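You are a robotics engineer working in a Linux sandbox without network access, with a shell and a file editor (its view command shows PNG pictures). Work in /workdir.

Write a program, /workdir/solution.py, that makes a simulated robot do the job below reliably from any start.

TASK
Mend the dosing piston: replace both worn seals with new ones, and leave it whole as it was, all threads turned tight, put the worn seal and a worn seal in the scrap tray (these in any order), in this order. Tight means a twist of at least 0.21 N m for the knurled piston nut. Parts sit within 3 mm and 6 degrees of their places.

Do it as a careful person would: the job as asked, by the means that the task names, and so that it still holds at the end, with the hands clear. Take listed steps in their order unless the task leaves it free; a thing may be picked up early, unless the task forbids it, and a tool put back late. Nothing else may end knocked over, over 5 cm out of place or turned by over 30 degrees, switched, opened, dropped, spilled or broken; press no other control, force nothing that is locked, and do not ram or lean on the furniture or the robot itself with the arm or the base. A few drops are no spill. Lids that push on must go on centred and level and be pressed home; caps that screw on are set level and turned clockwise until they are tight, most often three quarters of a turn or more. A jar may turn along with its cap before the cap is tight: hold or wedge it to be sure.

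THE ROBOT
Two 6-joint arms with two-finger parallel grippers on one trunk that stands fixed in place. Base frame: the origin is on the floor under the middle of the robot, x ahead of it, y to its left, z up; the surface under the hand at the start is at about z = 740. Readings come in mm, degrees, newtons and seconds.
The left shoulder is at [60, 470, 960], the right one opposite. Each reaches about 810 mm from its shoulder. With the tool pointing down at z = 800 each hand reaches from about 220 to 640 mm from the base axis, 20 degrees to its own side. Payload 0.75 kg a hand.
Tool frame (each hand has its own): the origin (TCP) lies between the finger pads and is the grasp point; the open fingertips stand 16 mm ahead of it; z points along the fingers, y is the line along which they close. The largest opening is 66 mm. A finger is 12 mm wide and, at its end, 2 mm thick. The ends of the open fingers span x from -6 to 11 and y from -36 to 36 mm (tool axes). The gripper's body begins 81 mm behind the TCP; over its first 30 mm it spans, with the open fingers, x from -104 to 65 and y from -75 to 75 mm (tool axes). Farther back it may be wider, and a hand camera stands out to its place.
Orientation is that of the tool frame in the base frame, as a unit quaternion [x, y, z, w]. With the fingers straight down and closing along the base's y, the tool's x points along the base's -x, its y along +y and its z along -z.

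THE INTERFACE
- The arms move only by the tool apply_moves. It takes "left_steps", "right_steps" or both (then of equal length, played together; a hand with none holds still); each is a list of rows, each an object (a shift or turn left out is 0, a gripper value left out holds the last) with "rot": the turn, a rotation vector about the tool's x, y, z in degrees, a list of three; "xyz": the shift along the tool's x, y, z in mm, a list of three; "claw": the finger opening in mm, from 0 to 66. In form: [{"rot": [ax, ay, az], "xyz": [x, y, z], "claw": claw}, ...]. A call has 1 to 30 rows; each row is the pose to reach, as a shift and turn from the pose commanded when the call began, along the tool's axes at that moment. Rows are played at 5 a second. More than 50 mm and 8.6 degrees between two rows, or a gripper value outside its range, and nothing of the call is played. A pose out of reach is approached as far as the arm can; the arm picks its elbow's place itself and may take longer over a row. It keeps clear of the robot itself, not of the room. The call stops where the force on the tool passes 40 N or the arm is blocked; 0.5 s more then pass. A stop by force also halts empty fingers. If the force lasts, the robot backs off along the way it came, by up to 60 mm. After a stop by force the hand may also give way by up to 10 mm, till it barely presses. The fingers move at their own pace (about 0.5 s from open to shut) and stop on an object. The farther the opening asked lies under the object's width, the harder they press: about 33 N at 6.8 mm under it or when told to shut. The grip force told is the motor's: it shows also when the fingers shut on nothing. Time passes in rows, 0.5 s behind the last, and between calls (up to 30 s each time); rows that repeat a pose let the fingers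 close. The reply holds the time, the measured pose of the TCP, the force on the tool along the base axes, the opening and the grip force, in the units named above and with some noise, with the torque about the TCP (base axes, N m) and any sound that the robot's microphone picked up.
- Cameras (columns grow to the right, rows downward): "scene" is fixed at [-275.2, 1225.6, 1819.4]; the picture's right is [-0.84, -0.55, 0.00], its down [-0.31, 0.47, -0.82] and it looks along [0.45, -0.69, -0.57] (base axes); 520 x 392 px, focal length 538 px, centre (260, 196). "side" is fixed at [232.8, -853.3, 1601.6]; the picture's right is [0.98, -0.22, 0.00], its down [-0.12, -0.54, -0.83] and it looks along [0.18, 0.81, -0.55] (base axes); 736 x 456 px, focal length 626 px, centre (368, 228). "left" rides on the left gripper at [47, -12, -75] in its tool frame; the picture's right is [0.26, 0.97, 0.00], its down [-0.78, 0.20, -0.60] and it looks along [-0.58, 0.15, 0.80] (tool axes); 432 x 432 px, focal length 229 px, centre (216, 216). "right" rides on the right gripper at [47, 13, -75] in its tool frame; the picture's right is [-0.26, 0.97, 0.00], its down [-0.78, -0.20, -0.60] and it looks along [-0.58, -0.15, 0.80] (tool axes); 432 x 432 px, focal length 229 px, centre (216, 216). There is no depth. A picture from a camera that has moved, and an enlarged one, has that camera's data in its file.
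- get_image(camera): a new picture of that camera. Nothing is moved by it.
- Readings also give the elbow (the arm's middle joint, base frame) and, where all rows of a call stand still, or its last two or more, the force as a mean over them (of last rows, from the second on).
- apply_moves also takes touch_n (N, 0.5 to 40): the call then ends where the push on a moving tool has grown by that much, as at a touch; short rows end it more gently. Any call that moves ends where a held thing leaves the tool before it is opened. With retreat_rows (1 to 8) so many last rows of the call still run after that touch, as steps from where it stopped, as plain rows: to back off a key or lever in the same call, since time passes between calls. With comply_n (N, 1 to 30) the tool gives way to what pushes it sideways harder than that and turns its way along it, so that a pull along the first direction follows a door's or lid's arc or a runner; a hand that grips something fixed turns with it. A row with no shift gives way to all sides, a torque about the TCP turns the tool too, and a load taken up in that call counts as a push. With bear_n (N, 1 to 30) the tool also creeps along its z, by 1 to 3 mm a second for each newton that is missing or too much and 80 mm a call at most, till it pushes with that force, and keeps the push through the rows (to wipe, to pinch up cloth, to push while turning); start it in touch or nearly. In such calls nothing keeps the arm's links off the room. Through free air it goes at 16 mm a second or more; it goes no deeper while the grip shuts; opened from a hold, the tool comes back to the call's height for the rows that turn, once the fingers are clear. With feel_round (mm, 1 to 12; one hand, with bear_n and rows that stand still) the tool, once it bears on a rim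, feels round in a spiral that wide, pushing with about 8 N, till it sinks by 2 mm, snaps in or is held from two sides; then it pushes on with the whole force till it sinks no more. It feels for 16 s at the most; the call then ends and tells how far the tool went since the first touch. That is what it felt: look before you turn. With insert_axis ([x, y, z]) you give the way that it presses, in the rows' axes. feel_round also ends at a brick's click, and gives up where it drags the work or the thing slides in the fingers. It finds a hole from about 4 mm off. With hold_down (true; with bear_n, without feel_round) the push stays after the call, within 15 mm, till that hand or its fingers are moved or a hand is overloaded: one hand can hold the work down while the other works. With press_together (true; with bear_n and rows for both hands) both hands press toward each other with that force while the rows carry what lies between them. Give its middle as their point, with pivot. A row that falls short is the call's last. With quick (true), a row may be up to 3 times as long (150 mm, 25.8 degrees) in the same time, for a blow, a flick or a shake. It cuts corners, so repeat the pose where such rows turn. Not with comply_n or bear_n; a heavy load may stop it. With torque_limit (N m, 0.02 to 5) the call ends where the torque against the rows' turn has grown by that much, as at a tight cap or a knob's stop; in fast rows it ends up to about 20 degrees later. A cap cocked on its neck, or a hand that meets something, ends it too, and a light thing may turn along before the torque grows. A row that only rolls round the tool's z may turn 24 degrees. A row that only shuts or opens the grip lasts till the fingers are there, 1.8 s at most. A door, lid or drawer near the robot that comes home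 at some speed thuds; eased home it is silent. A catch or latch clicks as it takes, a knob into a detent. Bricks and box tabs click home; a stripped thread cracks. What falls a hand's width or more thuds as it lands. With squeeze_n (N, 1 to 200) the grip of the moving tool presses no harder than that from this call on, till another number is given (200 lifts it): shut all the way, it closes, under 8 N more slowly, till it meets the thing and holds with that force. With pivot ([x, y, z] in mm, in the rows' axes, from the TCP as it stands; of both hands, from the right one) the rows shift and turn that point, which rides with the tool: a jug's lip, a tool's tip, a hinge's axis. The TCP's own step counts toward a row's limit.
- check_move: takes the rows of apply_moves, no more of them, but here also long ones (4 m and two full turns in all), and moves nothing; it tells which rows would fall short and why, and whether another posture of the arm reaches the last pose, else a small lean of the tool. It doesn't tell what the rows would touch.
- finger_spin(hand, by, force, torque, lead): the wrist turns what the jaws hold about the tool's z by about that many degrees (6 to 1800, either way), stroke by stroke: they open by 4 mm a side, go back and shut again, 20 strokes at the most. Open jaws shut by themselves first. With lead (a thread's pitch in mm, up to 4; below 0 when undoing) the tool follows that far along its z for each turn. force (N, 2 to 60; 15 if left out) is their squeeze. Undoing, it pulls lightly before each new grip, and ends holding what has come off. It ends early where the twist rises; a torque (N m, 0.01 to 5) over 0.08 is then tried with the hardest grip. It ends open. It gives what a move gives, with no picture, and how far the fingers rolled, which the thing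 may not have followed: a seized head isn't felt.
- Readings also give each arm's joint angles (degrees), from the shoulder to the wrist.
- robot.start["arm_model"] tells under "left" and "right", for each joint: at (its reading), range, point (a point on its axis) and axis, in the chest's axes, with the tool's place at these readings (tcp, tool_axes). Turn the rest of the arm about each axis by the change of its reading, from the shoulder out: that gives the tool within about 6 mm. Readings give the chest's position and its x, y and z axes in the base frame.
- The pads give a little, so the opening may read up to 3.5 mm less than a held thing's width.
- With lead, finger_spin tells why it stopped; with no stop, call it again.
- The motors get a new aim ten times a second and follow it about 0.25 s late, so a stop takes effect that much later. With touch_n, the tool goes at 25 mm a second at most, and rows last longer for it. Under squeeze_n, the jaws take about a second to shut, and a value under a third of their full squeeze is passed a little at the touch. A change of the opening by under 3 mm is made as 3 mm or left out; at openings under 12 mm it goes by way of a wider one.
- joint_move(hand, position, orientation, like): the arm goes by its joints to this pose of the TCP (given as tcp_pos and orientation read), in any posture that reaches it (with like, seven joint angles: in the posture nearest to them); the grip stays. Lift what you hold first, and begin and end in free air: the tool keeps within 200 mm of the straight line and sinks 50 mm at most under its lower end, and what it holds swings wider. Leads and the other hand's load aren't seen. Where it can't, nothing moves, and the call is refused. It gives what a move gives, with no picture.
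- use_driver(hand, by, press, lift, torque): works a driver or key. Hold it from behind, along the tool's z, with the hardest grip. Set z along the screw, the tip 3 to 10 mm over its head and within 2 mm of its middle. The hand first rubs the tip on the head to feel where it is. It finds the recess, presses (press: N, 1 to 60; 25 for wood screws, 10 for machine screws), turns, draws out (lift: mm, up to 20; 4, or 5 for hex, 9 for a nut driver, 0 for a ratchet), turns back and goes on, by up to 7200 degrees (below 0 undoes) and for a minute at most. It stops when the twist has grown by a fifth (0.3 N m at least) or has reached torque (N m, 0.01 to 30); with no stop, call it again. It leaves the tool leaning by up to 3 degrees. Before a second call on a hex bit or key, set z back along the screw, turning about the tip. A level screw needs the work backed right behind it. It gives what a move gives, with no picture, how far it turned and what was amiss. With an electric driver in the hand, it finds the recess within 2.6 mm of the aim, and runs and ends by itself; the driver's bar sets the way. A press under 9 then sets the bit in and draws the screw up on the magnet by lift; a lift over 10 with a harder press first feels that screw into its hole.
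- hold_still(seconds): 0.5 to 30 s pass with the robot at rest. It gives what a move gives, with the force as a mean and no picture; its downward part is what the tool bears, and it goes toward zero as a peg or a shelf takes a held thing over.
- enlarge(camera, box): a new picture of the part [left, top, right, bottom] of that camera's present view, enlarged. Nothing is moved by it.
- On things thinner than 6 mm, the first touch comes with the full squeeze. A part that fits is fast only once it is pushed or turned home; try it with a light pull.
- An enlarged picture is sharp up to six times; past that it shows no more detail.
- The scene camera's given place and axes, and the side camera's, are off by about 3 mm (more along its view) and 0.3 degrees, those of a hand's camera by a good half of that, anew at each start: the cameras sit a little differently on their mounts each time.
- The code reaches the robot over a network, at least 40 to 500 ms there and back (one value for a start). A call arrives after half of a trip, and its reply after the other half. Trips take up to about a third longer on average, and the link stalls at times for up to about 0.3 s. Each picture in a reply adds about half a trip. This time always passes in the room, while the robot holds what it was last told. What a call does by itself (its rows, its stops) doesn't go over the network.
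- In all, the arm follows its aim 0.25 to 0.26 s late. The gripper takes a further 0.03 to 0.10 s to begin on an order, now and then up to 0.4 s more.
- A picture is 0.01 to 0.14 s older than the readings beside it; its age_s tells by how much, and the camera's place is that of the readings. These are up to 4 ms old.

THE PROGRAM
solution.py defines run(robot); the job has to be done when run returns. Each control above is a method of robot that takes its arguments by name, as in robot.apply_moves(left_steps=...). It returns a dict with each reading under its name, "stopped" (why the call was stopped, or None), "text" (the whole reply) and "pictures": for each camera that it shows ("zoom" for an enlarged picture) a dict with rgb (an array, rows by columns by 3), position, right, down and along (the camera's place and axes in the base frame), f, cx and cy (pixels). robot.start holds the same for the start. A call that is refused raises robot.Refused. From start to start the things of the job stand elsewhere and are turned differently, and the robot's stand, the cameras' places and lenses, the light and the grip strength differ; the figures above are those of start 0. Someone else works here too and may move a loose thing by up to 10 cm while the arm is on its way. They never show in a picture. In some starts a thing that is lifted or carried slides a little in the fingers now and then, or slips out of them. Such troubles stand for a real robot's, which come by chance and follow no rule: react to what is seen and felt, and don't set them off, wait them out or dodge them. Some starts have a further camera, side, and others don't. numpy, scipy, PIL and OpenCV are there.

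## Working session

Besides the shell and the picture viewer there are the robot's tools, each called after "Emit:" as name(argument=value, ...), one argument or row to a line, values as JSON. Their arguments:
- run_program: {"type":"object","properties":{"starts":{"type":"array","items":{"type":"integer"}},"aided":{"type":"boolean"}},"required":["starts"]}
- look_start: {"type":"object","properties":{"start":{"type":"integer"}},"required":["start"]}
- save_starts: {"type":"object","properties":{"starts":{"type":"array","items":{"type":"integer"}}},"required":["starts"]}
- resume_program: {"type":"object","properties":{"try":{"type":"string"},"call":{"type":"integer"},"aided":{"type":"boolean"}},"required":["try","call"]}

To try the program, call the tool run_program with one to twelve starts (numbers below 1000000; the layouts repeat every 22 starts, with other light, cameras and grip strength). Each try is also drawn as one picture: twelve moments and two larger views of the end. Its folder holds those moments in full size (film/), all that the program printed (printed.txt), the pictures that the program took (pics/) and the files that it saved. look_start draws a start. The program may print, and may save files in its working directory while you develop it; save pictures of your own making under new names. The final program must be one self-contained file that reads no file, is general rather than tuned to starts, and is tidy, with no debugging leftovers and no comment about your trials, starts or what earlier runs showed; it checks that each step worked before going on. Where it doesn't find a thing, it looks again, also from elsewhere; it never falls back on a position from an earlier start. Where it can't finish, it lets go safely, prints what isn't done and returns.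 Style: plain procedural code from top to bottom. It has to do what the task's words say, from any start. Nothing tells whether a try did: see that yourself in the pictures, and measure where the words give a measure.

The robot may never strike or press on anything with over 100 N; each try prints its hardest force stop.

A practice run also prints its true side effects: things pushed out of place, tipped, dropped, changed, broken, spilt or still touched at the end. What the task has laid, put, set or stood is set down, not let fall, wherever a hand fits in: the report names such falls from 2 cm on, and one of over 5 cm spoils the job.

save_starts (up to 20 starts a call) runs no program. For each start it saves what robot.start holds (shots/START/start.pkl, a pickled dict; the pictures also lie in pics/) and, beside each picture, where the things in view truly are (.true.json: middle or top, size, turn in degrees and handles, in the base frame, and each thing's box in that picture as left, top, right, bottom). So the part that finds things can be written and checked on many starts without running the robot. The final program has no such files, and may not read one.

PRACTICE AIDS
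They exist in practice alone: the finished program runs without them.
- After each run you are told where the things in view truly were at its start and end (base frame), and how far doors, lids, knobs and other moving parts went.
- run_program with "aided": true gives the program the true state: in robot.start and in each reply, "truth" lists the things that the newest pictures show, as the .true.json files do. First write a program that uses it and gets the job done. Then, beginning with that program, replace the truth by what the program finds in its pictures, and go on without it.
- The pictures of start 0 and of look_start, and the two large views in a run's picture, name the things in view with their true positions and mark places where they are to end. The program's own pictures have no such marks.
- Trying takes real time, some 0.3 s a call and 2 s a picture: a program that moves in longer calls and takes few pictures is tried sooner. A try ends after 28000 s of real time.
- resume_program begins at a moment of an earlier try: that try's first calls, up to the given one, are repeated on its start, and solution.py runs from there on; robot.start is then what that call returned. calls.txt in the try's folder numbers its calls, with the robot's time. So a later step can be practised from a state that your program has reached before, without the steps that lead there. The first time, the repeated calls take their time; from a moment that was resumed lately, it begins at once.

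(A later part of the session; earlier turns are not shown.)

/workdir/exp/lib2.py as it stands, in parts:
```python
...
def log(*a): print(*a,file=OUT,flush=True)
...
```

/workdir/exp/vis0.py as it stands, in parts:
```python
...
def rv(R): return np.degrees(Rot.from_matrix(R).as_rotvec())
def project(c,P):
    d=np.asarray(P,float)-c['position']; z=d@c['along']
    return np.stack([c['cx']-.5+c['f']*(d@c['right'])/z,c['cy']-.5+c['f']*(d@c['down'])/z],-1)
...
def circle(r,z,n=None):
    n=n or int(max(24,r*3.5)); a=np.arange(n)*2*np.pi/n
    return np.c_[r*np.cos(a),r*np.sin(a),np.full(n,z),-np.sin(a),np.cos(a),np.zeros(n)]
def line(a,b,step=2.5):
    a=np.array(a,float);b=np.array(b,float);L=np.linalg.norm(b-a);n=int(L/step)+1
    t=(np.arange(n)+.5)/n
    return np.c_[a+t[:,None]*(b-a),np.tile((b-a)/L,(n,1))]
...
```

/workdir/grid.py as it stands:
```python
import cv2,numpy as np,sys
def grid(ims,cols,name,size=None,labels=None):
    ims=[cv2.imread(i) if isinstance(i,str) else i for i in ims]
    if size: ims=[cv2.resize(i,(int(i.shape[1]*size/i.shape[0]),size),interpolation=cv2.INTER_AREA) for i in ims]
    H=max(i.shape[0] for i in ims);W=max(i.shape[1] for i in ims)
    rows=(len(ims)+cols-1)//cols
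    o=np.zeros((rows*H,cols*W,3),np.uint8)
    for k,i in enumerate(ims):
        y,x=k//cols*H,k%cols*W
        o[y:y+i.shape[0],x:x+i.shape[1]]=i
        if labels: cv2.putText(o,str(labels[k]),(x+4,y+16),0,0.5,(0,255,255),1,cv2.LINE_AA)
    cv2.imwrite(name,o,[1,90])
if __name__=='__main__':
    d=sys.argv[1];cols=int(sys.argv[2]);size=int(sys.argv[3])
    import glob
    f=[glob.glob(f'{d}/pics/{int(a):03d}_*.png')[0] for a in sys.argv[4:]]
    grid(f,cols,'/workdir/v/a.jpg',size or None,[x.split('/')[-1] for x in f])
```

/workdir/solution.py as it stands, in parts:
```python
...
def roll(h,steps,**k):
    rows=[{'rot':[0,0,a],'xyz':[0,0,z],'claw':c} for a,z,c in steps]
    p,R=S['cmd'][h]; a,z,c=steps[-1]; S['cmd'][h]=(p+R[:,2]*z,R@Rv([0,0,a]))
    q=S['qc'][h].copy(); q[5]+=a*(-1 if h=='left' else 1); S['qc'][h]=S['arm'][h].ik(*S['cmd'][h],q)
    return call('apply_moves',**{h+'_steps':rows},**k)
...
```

Emit:
run_program(
  starts=[1],
  aided=true,
)

```text
start 1: the program ran to its end; ended at 62 s after 65 calls; force stops 0; side effects: none; picture: runs/012_start1/film.png
truly, at the start (base frame, mm): new seal middle [548.0, 206.0, 745.0], turned -124.0 degrees; guide ring middle [442.0, 163.0, 834.0], turned -90.0 degrees; new seal middle [297.0, 55.0, 745.0], turned -176.0 degrees; follower plate middle [442.0, 163.0, 858.0], turned -90.0 degrees; knurled piston nut middle [442.0, 163.0, 872.0], turned -90.0 degrees; worn seal middle [442.0, 163.0, 820.0], turned -90.0 degrees; worn seal middle [442.0, 163.0, 847.0], turned -90.0 degrees; scrap top [347.0, 263.0, 744.0], turned -59.0 degrees; white spares box left front ear middle [330.0, -115.0, 741.0], turned to -0.0 degrees (shut 90.0, open 0.0); white spares box left side middle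 [422.0, -115.0, 741.0], turned to -0.0 degrees (shut 90.0, open 0.0); white spares box inner wall middle [273.0, -222.0, 741.0], turned to -0.0 degrees (shut 90.0, open 0.0); white spares box wall top middle [301.0, -222.0, 741.0], turned to -0.0 degrees (shut 90.0, open 0.0); white spares box front wall middle [330.0, -222.0, 741.0], turned to -0.0 degrees (shut 90.0, open 0.0); bronze silencer middle [454.0, 467.0, 770.0], turned -90.0 degrees; coil plug middle [377.0, 443.0, 754.0], turned -90.0 degrees; scrap tray middle [347.0, 263.0, 754.0], turned -59.0 degrees
truly, at the end (base frame, mm): new seal middle [548.0, 206.0, 745.0], turned -124.0 degrees; guide ring middle [442.0, 163.0, 834.0], turned -90.0 degrees; new seal middle [297.0, 55.0, 745.0], turned -176.0 degrees; follower plate middle [442.0, 163.0, 858.0], turned -90.0 degrees; knurled piston nut middle [442.0, 163.0, 872.0], turned -90.0 degrees; worn seal middle [442.0, 163.0, 820.0], turned -90.0 degrees; worn seal middle [442.0, 163.0, 847.0], turned -90.0 degrees; scrap top [347.0, 263.0, 744.0], turned -59.0 degrees; scrap tray middle [347.0, 263.0, 754.0], turned -59.0 degrees; piston leaflet middle [700.0, 153.0, 873.0], turned -90.0 degrees; white spares box left side middle [422.0, -115.0, 741.0], turned to -0.0 degrees (shut 90.0, open 0.0); white spares box left back ear middle [514.0, -116.0, 741.0], turned to 0.0 degrees (shut 90.0, open 0.0); white spares box left front ear middle [330.0, -115.0, 741.0], turned to -0.0 degrees (shut 90.0, open 0.0); white spares box left lid wing middle [605.0, -127.0, 741.0], turned to 0.0 degrees (shut 90.0, open 0.0); white spares box inner wall middle [273.0, -222.0, 741.0], turned to -0.0 degrees (shut 90.0, open 0.0); white spares box wall top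 middle [301.0, -222.0, 741.0], turned to -0.0 degrees (shut 90.0, open 0.0)
truly, parts that move: white spares box left front ear turns from 90 (shut) to 0 (open) degrees: -0 at the start, -0 to -0 on the way, -0 at the end; white spares box left side turns from 90 (shut) to 0 (open) degrees: -0 at the start, -0 to -0 on the way, -0 at the end; white spares box inner wall turns from 90 (shut) to 0 (open) degrees: -0 at the start, -0 to -0 on the way, -0 at the end; white spares box wall top turns from 90 (shut) to 0 (open) degrees: -0 at the start, -0 to -0 on the way, -0 at the end; white spares box front wall turns from 90 (shut) to 0 (open) degrees: -0 at the start, -0 to -0 on the way, -0 at the end; white spares box left back ear turns from 90 (shut) to 0 (open) degrees: 0 at the start, 0 to 0 on the way, 0 at the end; white spares box left lid wing turns from 90 (shut) to 0 (open) degrees: 0 at the start, 0 to 0 on the way, 0 at the end
```

```bash
cd /workdir; cat runs/012_start*/log.txt
```

```text
zero
[[-0.01 -0.01 -0.01 -0.01 -0.01]
 [ 1.39  1.38  1.38  1.37  1.36]
 [ 0.5   0.5   0.5   0.52  0.52]
 [-0.09 -0.09 -0.09 -0.09 -0.09]
 [ 0.09  0.09  0.09  0.07  0.08]]
[[ -3.2  -3.2  -3.2  -3.2  -3.2]
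 [  4.4   4.4   4.4   4.4   4.4]
 [-10.5 -10.4 -10.4 -10.4 -10.3]]
shoulder in band
[[ 0.02  0.02  0.01 -0.01 -0.    0.01  0.01 -0.02 -0.01 -0.02 -0.01 -0.   -0.01  0.  ]
 [ 1.33  1.35  1.33  1.34  1.36  1.35  1.36  1.38  1.35  1.36  1.31  1.33  1.32  1.34]
 [ 0.54  0.52  0.54  0.53  0.47  0.5   0.46  0.42  0.44  0.4   0.44  0.42  0.41  0.37]
 [-0.09 -0.12 -0.1  -0.12 -0.1  -0.12 -0.13 -0.1  -0.1  -0.1  -0.1  -0.12 -0.1  -0.11]
 [ 0.    0.17  0.    0.28  0.03  0.16  0.14  0.45  0.16  0.45  0.19  0.36  0.17  0.42]]
[[ -3.3  -3.6  -3.2  -3.7  -2.9  -3.4  -3.2  -3.8  -3.2  -3.7  -3.3  -3.6  -3.1  -3.7]
 [  4.1   4.5   4.2   5.    4.1   4.5   4.3   5.1   4.4   5.    4.5   4.8   4.3   4.8]
 [-10.2 -10.2 -10.2 -10.2 -10.1 -10.1 -10.  -10.   -9.8  -9.7  -9.5  -9.5  -9.4  -9.4]]
wrist hop
[[ 0.04  0.02  0.02 -0.01  0.02  0.    0.02  0.03  0.02  0.02  0.01  0.01  0.02  0.01]
 [ 1.35  1.32  1.31  1.33  1.29  1.33  1.35  1.33  1.33  1.3   1.32  1.29  1.34  1.29]
 [ 0.41  0.41  0.45  0.41  0.51  0.44  0.4   0.47  0.47  0.47  0.55  0.57  0.49  0.54]
 [-0.11 -0.13 -0.1  -0.03 -0.03 -0.09 -0.05 -0.11 -0.08 -0.11 -0.12 -0.02  0.   -0.13]
 [ 1.86  0.26  2.    0.19  1.69  0.49  1.65 -0.05  1.75 -0.03  1.41  0.22  1.85  0.18]]
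[[-7.7 -3.5 -8.1 -3.3 -7.6 -4.1 -7.1 -2.9 -7.5 -2.9 -6.8 -4.1 -8.  -3.6]
 [ 8.   4.4  8.6  4.2  7.9  5.1  7.5  3.7  8.   3.8  7.6  4.6  8.1  4.7]
 [-9.4 -9.4 -9.2 -9.5 -9.4 -9.6 -9.4 -9.8 -9.5 -9.5 -9.9 -9.9 -9.7 -9.8]]
wrist hop one call
[[ 0.01  0.01  0.02  0.02  0.    0.03  0.01 -0.    0.03  0.  ]
 [ 1.31  1.27  1.25  1.23  1.29  1.26  1.24  1.24  1.23  1.24]
 [ 0.52  0.56  0.57  0.56  0.49  0.5   0.5   0.5   0.49  0.5 ]
 [ 0.18  0.3   0.31 -0.01  0.25  0.21  0.21  0.34  0.19  0.1 ]
 [ 0.38  0.22  0.12  0.29  0.48  0.25  0.58 -0.03  0.16  0.06]]
[[-4.8 -4.8 -4.6 -4.3 -5.  -4.5 -5.2 -3.9 -4.2 -3.6]
 [ 4.3  3.8  3.4  4.6  4.3  3.7  4.6  2.9  3.5  3.7]
 [-9.9 -9.7 -9.6 -9.4 -9.5 -9.3 -9.1 -9.2 -9.  -9.2]]
wrist hop, hold
[[ 0.01 -0.01 -0.01 -0.02 -0.01  0.01 -0.   -0.01 -0.   -0.01]
 [ 1.25  1.24  1.24  1.23  1.21  1.22  1.2   1.21  1.19  1.21]
 [ 0.49  0.51  0.5   0.5   0.52  0.52  0.52  0.5   0.5   0.42]
 [-0.01  0.18  0.28  0.18  0.08  0.04  0.18  0.06  0.31  0.15]
 [ 0.03  0.17  0.29  0.17 -0.02  0.2   0.09  0.16  0.28  0.48]]
[[-3.3 -4.  -4.5 -3.9 -3.3 -3.9 -3.9 -3.7 -4.6 -4.5]
 [ 3.8  3.9  3.9  3.9  3.7  4.2  3.7  4.1  3.7  4.4]
 [-9.2 -9.2 -9.1 -9.1 -9.  -9.  -8.9 -8.9 -8.7 -8.4]]
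roll hop
[[-0.01 -0.02 -0.02 -0.01 -0.02 -0.01  0.01  0.02  0.02  0.02]
 [ 1.19  1.22  1.21  1.2   1.22  1.2   1.23  1.22  1.22  1.22]
 [ 0.42  0.44  0.43  0.43  0.43  0.42  0.42  0.41  0.41  0.41]
 [-0.01 -0.08 -0.04  0.03 -0.15 -0.11 -0.04 -0.1  -0.01 -0.08]
 [ 0.18  0.31 -0.03  0.08  0.27 -0.02  0.1   0.2  -0.01  0.06]]
[[-3.3 -3.5 -2.7 -3.2 -3.2 -2.6 -3.2 -3.3 -3.  -3. ]
 [ 4.1  4.7  3.8  3.8  4.8  3.9  3.8  4.1  3.4  3.8]
 [-8.3 -8.6 -8.5 -8.4 -8.6 -8.4 -8.6 -8.5 -8.5 -8.5]]
```

```bash
cd /workdir; cat > an8.py <<'E'
import pickle,numpy as np,glob
from scipy.spatial.transform import Rotation as Rot
from scipy.optimize import least_squares
np.set_printoptions(precision=2,suppress=True,linewidth=200)
turn=lambda v:Rot.from_rotvec(np.radians(v)).as_matrix()
def fk(h,q,P=(306,300,200,11.3,0,0,0,0)):
    s=1 if h=='left' else -1
    sw=turn([0,0,q[0]]);up=sw@turn([0,q[1]+P[3],0]);fo=sw@turn([0,q[1]+q[2]+P[4],0])
    R=fo@Rot.from_euler('ZYZ',q[3:],degrees=True).as_matrix()
    return np.array([60,470*s,960])+P[0]*up[:,2]+P[1]*fo[:,2]+R@[P[5],P[6],P[2]]+[0,0,P[7]],R
def jq(r,h):
    s=-1 if h=='left' else 1
    return np.array(r[h+'_joint angles'])[[0,1,3,4,5,6]]*[s,1,1,s,1,s]
D=[]
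for f in ['runs/009_start4/log.pkl','runs/010_start4/log.pkl','runs/007_start4/log.pkl']:
    for l in pickle.load(open(f,'rb')):
        if 'clock' in l[2]:
            for h in('left','right') if '010' in f else ('left',): D.append((h,l[2]))
for i in range(22):
    s=pickle.load(open(f'shots/{i}/start.pkl','rb')); D+=[('left',s),('right',s)]
def res(P): return np.array([np.r_[fk(h,jq(r,h),P)[0]-r[h+'_tcp_pos'],np.degrees((Rot.from_matrix(fk(h,jq(r,h),P)[1])*Rot.from_quat(r[h+'_orientation']).inv()).as_rotvec())] for h,r in D])
P=least_squares(lambda P:(res(P)*[1,1,1,5,5,5]).ravel(),[306,300,200,11.3,0,0,0,0]).x; print(P,res(P).std(0),np.abs(res(P)).max(0))
print(res((306,300,200,11.3,0,0,0,0)).mean(0))
print(np.array([np.r_[jq(r,h)] for h,r in D[-44:]]).reshape(22,12)[:8])
print(np.array([r[h+'_tcp_pos'] for h,r in D[-44:]]).reshape(22,6).min(0),np.array([r[h+'_tcp_pos'] for h,r in D[-44:]]).reshape(22,6).max(0))
def ik(h,p,R):
    q=least_squares(lambda q:np.r_[fk(h,q,P)[0]-p,np.degrees(Rot.from_matrix(fk(h,q,P)[1]@R.T).as_rotvec())],[-40,40,60,0,80,0]).x; return q
L=pickle.load(open('runs/009_start4/log.pkl','rb')); r=L[67][2]; p=np.array(r['left_tcp_pos']);R=Rot.from_quat(r['left_orientation']).as_matrix()
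for i in range(68,146):
    if L[i][0]=='apply_moves':
        x=L[i][1]['left_steps'][-1]; p=p+R@x['xyz']; R=R@turn(x['rot'])
        if i<84 or i>140: print(i,jq(L[i][2],'left')-ik('left',p,R))
E
python3 an8.py
```

```text
[305.88 299.94 199.85  11.22  -0.02  -0.05   0.01  -0.05] [0.24 0.25 0.29 0.07 0.06 0.07] [0.72 0.74 0.82 0.21 0.19 0.18]
[ 0.23 -0.19 -0.38  0.01  0.02 -0.03]
[[-37.   -7.1  85.3  -0.1 102.8 -36.8  54.   26.6  58.6   0.   96.1  53.7]
 [-22.2  -2.7  82.3   0.1 101.6 -22.   64.2  39.6  36.3   0.  105.4  63.8]
 [-59.8  11.3  72.8  -0.1  97.1 -59.5  51.4  14.3  77.3   0.1  89.7  51.1]
 [-36.9  -6.3  81.4  -0.1 106.  -36.8  54.6  29.6  53.6   0.1  98.   54. ]
 [-48.9  -3.4  75.4  -0.  109.  -48.7  54.9  31.3  50.9   0.   99.2  54.4]
 [-28.4 -10.8  94.5  -0.   97.4 -28.3  56.1  38.1  39.    0.1 104.2  55.5]
 [-48.9  -0.4  73.2  -0.1 108.3 -48.8  62.4  28.5  51.2   0.1 101.7  61.9]
 [-55.5  35.1  44.4  -0.1 101.9 -55.2  38.7   0.2  82.2  -0.1  98.8  38.6]]
[ 266.5    0.4 1026.1  278.6 -471.1 1025.4] [ 375.   384.3 1156.1  394.8   11.4 1135. ]
68 [-0.45 -0.43 -0.69  0.03  0.16 -0.  ]
69 [-0.45 -0.29 -0.76 -0.01 -0.   -0.04]
70 [-0.36 -0.36 -0.63 -0.06  0.03  0.01]
71 [-0.36 -0.34 -0.67 -0.    0.15  0.07]
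72 [-0.36 -0.33 -0.7  -0.05  0.17  0.03]
73 [-0.37 -0.22 -0.72  0.    0.17 -0.01]
74 [-0.27 -0.83 -0.72 -0.05  0.67  0.06]
76 [ 0.47  1.08 -1.22 -0.46  0.32  0.41]
77 [ 0.31  1.11 -0.24  0.43  0.17 -0.47]
79 [-0.26  0.9   0.2   0.35 -0.03 -0.27]
80 [-0.35 -0.02 -0.06 -0.1   0.21  0.23]
81 [-0.29 -0.1  -0.75 -0.14  0.01 -0.16]
141 [-0.02  1.31 -0.1  -0.92 -0.19  0.47]
143 [ 0.21  0.91  0.6  -0.72 -0.36  0.23]
144 [ 0.4  -0.32  0.53 -0.38 -0.39 -0.12]
145 [-0.19  0.1  -1.05 -0.34  0.21  0.22]
```

```bash
cd /workdir; python3 - <<'E'
from grid import grid
grid([f'shots/{i}/pics/000_scene.png' for i in range(6,22)],4,'v/a.jpg',300,list(range(6,22)))
E
```

```text
(no output)
```

View /workdir/v/a.jpg

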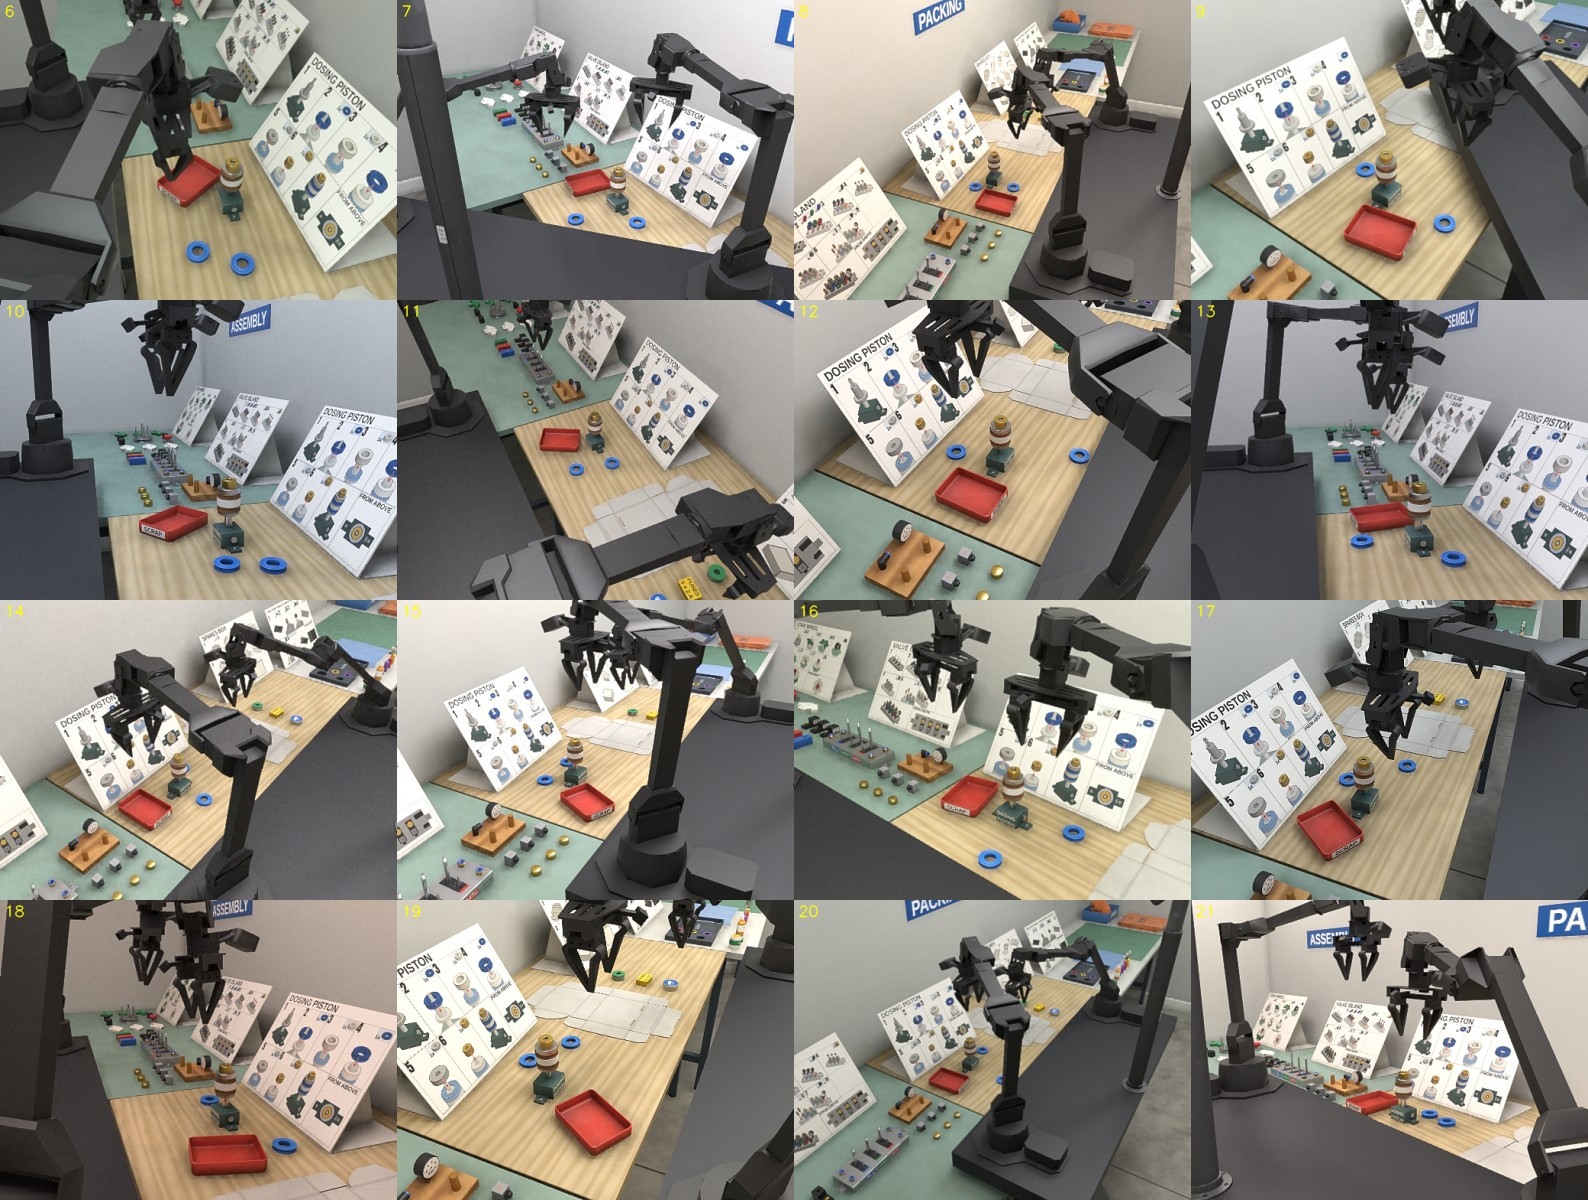

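```bash
cd /workdir; cat > an9.py <<'E'
import pickle,sys
exec(open('exp/vis0.py').read())
from grid import grid
ims=[]
X,Y,Z,Z0=[float(a) for a in sys.argv[1:5]]
for i in (8,10,17,20,21,9):
    pic=pickle.load(open(f'shots/{i}/start.pkl','rb'))['pictures']['scene']
    im=np.clip((pic['rgb'][:,:,::-1]/255.)**.6*255,0,255).astype(np.uint8).copy()
    for E in (line([X,-Y,Z],[X,Y,Z],30),line([X,Y,Z],[-100,Y,Z],30),line([X,Y,Z0],[X,Y,Z],10),line([X,-Y,Z0],[X,Y,Z0],60)):
        P=E[:,:3]; P=P[(P-pic['position'])@pic['along']>50]
        for u in project(pic,P): cv2.circle(im,tuple(u.astype(int)),1,(0,255,0),-1)
    ims.append(im)
grid(ims,3,'v/a.jpg')
E
python3 an9.py 180 600 833 800
```

```text
(no output)
```

View /workdir/v/a.jpg

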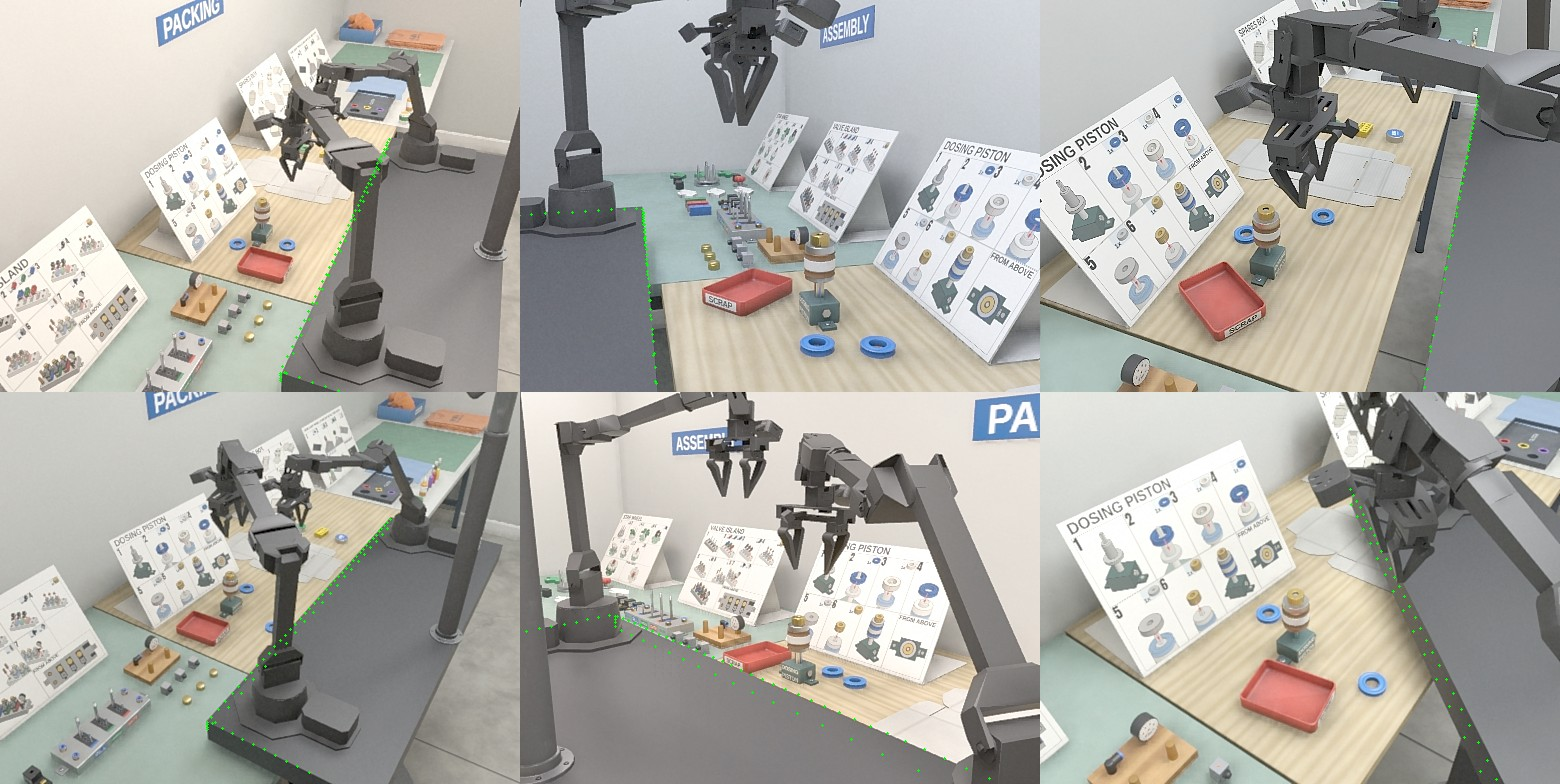

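```bash
mkdir -p /workdir/src; cd /workdir; cat > src/a_base.py <<'E'
"""Mends the dosing piston.

The nut is undone and the parts are parked on the table, the stack is built up again with the two new seals,
the nut is turned tight and the worn seals are laid in the scrap tray.

The arms' readings are off by some millimetres and degrees, so every place is measured with the hand's own
camera just before it is used, by fitting the outline of the thing to the picture. Units: mm, degrees, N.
"""
import cv2
import numpy as np
from scipy.spatial.transform import Rotation

UP = np.array([0., 0., 1.])
TABLE = 740.

# The arms. Joints: waist, shoulder, elbow, forearm roll, wrist pitch, wrist roll.
SHOULDER = {'left': np.array([60., 470., 960.]), 'right': np.array([60., -470., 960.])}
UPPER_ARM, FOREARM, HAND, BEND = 305.9, 299.9, 199.9, 11.24
JOINT_MIN = np.array([-120, -60, 24, -100, 12, -171])
JOINT_MAX = np.array([120, 69, 160, 100, 122, 171])
FRICTION = np.array([.3, .8, .45, .15, .15, .28])       # how far a moving joint trails its aim
WIDEST = 66.

S = {}      # all that is known of the robot and the work


class Trouble(Exception):
    """A step that could not be done."""


# ---------------------------------------------------------------- geometry and kinematics

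def turn(vector):
    return Rotation.from_rotvec(vector, degrees=True).as_matrix()


def turn_vector(R):
    return Rotation.from_matrix(R).as_rotvec(degrees=True)


def length(v):
    return np.linalg.norm(v, axis=-1)


def tilt_to(axis):
    """The shortest turn that takes the vertical to this axis."""
    side = np.cross(UP, axis)
    return turn(side / (length(side) + 1e-12) * np.degrees(np.arctan2(length(side), axis[2])))


def tilt_angle(R):
    return np.degrees(np.arccos(np.clip(R[2, 2], -1, 1)))


def upright(hand, p, yaw=0., lean=0.):
    """Fingers down, turned by yaw from the arm's plane and leaning about their closing line."""
    out = p - SHOULDER[hand]
    return turn([0, 0, np.degrees(np.arctan2(out[1], out[0])) + yaw]) @ turn([0, 180 - lean, 0])


def forward(hand, q):
    swing = turn([0, 0, q[0]])
    upper, fore = swing @ turn([0, q[1] + BEND, 0]), swing @ turn([0, q[1] + q[2], 0])
    R = fore @ Rotation.from_euler('ZYZ', q[3:], degrees=True).as_matrix()
    return SHOULDER[hand] + UPPER_ARM * upper[:, 2] + FOREARM * fore[:, 2] + HAND * R[:, 2], R


def inverse(hand, p, R, margin=0.):
    """The joint angles for a pose of the tool, or None where it is out of reach."""
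    wrist = p - HAND * R[:, 2] - SHOULDER[hand]
    cosine = (wrist @ wrist - UPPER_ARM ** 2 - FOREARM ** 2) / (2 * UPPER_ARM * FOREARM)
    if abs(cosine) >= 1:
        return None
    bend = np.arccos(cosine)
    upper = np.arctan2(length(wrist[:2]), wrist[2]) - np.arctan2(FOREARM * np.sin(bend), UPPER_ARM + FOREARM * cosine)
    swing, upper, bend = np.degrees([np.arctan2(wrist[1], wrist[0]), upper, bend])
    M = (turn([0, 0, swing]) @ turn([0, upper + bend, 0])).T @ R
    q = np.r_[swing, upper - BEND, bend + BEND,
              np.degrees([np.arctan2(M[1, 2], M[0, 2]), np.arccos(np.clip(M[2, 2], -1, 1)), np.arctan2(M[2, 1], -M[2, 0])])]
    room = margin * np.array([1, .3, 1, 1, 1, 1])
    return q if (q >= JOINT_MIN + room).all() and (q <= JOINT_MAX - room).all() else None


def between(hand, q0, q1, fractions):
    """Joint angles along the way from one posture to another, with the tool on a straight line."""
    p0, p1 = forward(hand, q0)[0], forward(hand, q1)[0]
    path = []
    for t in fractions:
        plain = q0 + t * (q1 - q0)
        q = inverse(hand, p0 + t * (p1 - p0), forward(hand, plain)[1])
        path.append(plain if q is None or abs(q[5] - plain[5]) > 90 else q)
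    return path


def sag(q):
    """How far the arm's weight pulls each joint off its aim."""
    upper, fore, hand = np.sin(np.radians([q[1] + BEND, q[1] + q[2], q[1] + q[2] + q[4]])) * [UPPER_ARM, FOREARM, HAND]
    return np.array([0, (upper + .8 * fore + .2 * hand) / 360, (fore + .3 * hand) / 460, 0, hand / 670, 0])


# ---------------------------------------------------------------- moving

def call(control, **arguments):
    reply = getattr(S['robot'], control)(**arguments)
    record(control, arguments, reply)  #D
    if 'clock' in reply:
        S['reading'] = reply
    return reply


def joint_signs(hand):
    side = -1 if hand == 'left' else 1
    return np.array([side, 1, 1, side, 1, side])


def joints(hand):
    return np.delete(S['reading'][hand + '_joint angles'], 2) * joint_signs(hand)


def tool(hand):
    reading = S['reading']
    return np.array(reading[hand + '_tcp_pos'], float), Rotation.from_quat(reading[hand + '_orientation']).as_matrix()


def opening(hand):
    return S['reading'][hand + '_gripper_width']


def jump(hand, q):
    """Goes to a posture through free air. After it, the motors' aim is known exactly."""
    aim = q - sag(q)
    p, R = forward(hand, aim)
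    call('joint_move', hand=hand, position=p.tolist(), orientation=Rotation.from_matrix(R).as_quat().tolist(),
         like=np.insert(aim * joint_signs(hand), 2, 0).tolist())
    S['aim'][hand], S['adrift'][hand] = aim, False


def play(hand, aims, claw=None, **options):
    """Plays a list of joint aims as rows. Tells whether all of them were played."""
    for first in range(0, len(aims), 30):
        p0, R0 = forward(hand, S['aim'][hand])
        rows = []
        for q in aims[first:first + 30]:
            p, R = forward(hand, q)
            rows.append({'xyz': ((p - p0) @ R0).tolist(), 'rot': turn_vector(R0.T @ R).tolist()})
            if claw is not None:
                rows[-1]['claw'] = float(claw)
        reply = call('apply_moves', **{hand + '_steps': rows}, **options)
        S['aim'][hand] = q
        if reply['stopped'] or 'out of reach' in reply['text']:
            note('stopped', reply['stopped'], [t for t in reply['text'].split('\n') if 'out of reach' in t])  #D
            S['aim'][hand], S['adrift'][hand] = joints(hand) - sag(q) * .6, True
            return False
    return True


def glide(hand, p, R, claw=None, last=1.5, fastest=32.):
    """Moves the tool along a straight line, slowing down toward its end, with sag and friction allowed for."""
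    q0, q1 = joints(hand), inverse(hand, p, R)
    if q1 is None:
        raise Trouble('a pose is out of reach')
    way = max(length(p - tool(hand)[0]), 4.5 * length(q1[3:] - q0[3:]), 4.5 * length(turn_vector(R @ tool(hand)[1].T)), .1)
    left, step = [0.], last
    while left[-1] + step < way * .97:
        left.append(left[-1] + step)
        step = min(fastest, 2 * step)
    aims, heading, mark = [], np.zeros(6), q0
    for q in between(hand, q0, q1, 1 - np.array(left[::-1]) / way):
        moved = np.abs(q - mark) > .08
        heading, mark = np.where(moved, np.sign(q - mark), heading), np.where(moved, q, mark)
        aims.append(q - sag(q) + heading * FRICTION)
    done = play(hand, aims, claw)
    note_move(hand, p, q1, heading, last)  #D
    return done


def nudge_aim(hand, shift):
    """The aim that shifts the tool by a few millimetres with the elbow and wrist alone, which stick the least."""
    q = joints(hand)
    rates = np.array([forward(hand, q + .1 * unit)[0] - forward(hand, q)[0] for unit in np.eye(6)[2:5]]) * 10
    step = np.r_[0, 0, np.linalg.solve(rates.T, shift), 0]
    return q + step - sag(q) + np.tanh(step / .08) * FRICTION * .6


def settle(hand, p, within=.7):
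    """Trims the tool's place."""
    for _ in range(6):
        miss = p - tool(hand)[0]
        if length(miss[:2]) < within and abs(miss[2]) < 1.5 * within:
            break
        play(hand, [nudge_aim(hand, miss)])
    note('   settled', _, tool(hand)[0] - p)  #D


def relax(hand, claw=None, rows=1):
    """Takes all push out of the arm where it stands."""
    q = joints(hand)
    return play(hand, [q - sag(q)] * rows, claw)
E
cat > src/z_debug.py <<'E'
import pickle as _pickle
np.set_printoptions(precision=2, suppress=True, linewidth=220)
LOG = []
MOVES = []
OUT = open('log.txt', 'w')
def note(*a):
    print('%4d %6.1f' % (len(LOG), S['reading']['clock']), *[round(x, 2) if isinstance(x, float) else x for x in a], file=OUT, flush=True)
def record(control, arguments, reply):
    pics = {c: dict(p, rgb=cv2.imencode('.png', p['rgb'])[1]) for c, p in reply.get('pictures', {}).items()}
    LOG.append((control, arguments, {a: b for a, b in reply.items() if a != 'pictures'}, pics, {a: b for a, b in S['reading'].items() if a not in ('pictures', 'truth')}))
    if 'heard' in reply.get('text', ''):
        note('HEARD', [t for t in reply['text'].split('\n') if 'heard' in t])
def note_move(hand, p, q, heading, last):
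    MOVES.append((len(LOG), hand, p, q, heading, last, tool(hand)[0], joints(hand), S['aim'][hand], opening(hand)))
FITS = []
def dump():
    _pickle.dump(dict(log=LOG, moves=MOVES, fits=FITS), open('log.pkl', 'wb'))
def thing(name):
    return [np.array(t.get('centre', t.get('top')), float) for t in S['robot'].start['truth'] if t['name'] == name]
E
cat > exp/e9.py <<'E'
def zoomat(h,P,half):
    p,R=tool(h); s=1 if h=='left' else -1
    c=dict(position=p+R@[47,-12.5*s,-75],right=R@[.255*s,.967,0],down=R@[-.776,.204*s,-.597],along=R@[-.577,.152*s,.802],f=229.2,cx=216,cy=216)
    u=project(c,P)+.5; r=max(half*c['f']/((P-c['position'])@c['along']),36); u=np.clip(u,r,432-r)
    return call('enlarge',camera=h,box=[int(u[0]-r),int(u[1]-r),int(u[0]+r),int(u[1]+r)])['pictures']['zoom']
def run(robot):
    S.update(robot=robot,reading=robot.start,aim={},adrift={})
    P=thing('guide ring')[0]; P[2]=740
    h=min(SHOULDER,key=lambda x:length(P-SHOULDER[x])); o='right' if h=='left' else 'left'
    p=SHOULDER[o]+[200,0,140]; jump(o,inverse(o,p,upright(o,p)))
    def near(p,yaw=0,lean=0):
        p=np.array(p,float); d=(p-SHOULDER[h])*[1,1,0]; d/=length(d)
        while inverse(h,p,upright(h,p,yaw,lean),5) is None: p-=5*d
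        return p
    p=near(P+[0,0,280]); jump(h,inverse(h,p,upright(h,p,-120)))
    for yaw in (-120,0,120):
        glide(h,p,upright(h,p,yaw),66,last=10); call('get_image',camera=h); zoomat(h,P+[0,0,80],70); note('survey')
    p=near(P+[0,0,190]); glide(h,p,upright(h,p),last=5); zoomat(h,P+[0,0,90],60); note('close')
    for yaw in (60,-60):
        glide(h,p,upright(h,p,yaw),last=5); zoomat(h,P+[0,0,90],60); note('close')
    s=min(thing('new seal'),key=lambda x:length(x-SHOULDER[h])+(500 if length(x[:2]-P[:2])<100 or x[0]<260 else 0))
    p=near([s[0],s[1],930]); glide(h,p,upright(h,p),last=5); zoomat(h,s,60); note('seal far')
    p=s+[0,0,70]; glide(h,p,upright(h,p)); zoomat(h,s,40); note('seal'); settle(h,p)
    for w in (66,46,26):
        relax(h,w,3); p,R=tool(h); zoomat(h,p+R@[0,0,5],50); note('fingers',opening(h))
        if w==66: call('get_image',camera=h)
    relax(h,66,3)
    p=s+[0,0,45]; glide(h,p,upright(h,p)); zoomat(h,s,35); note('seal near'); settle(h,p)
    p=s+[0,0,70]; glide(h,p,upright(h,p,0,20)); zoomat(h,s,35); note('seal lean'); settle(h,p)
    for t in thing('scrap')[:1]:
        p=near([p[0],p[1],930]); glide(h,p,upright(h,p),last=5)
        p=near([t[0],t[1],930]); glide(h,p,upright(h,p),last=5); call('get_image',camera=h); note('tray')
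    dump()
E
cat > build.sh <<'E'
#!/bin/bash
# usage: build.sh files...   (debug build)
cd /workdir; cat "$@" > solution.py; python3 -c "import ast;ast.parse(open('solution.py').read())"
E
chmod +x build.sh; python3 - <<'E'
src=open('/workdir/exp/vis0.py').read()
open('/workdir/exp/proj.py','w').write(src[src.index('def project'):src.index('def ray')])
E
./build.sh src/a_base.py src/z_debug.py exp/proj.py exp/e9.py
```

```text
(no output)
```

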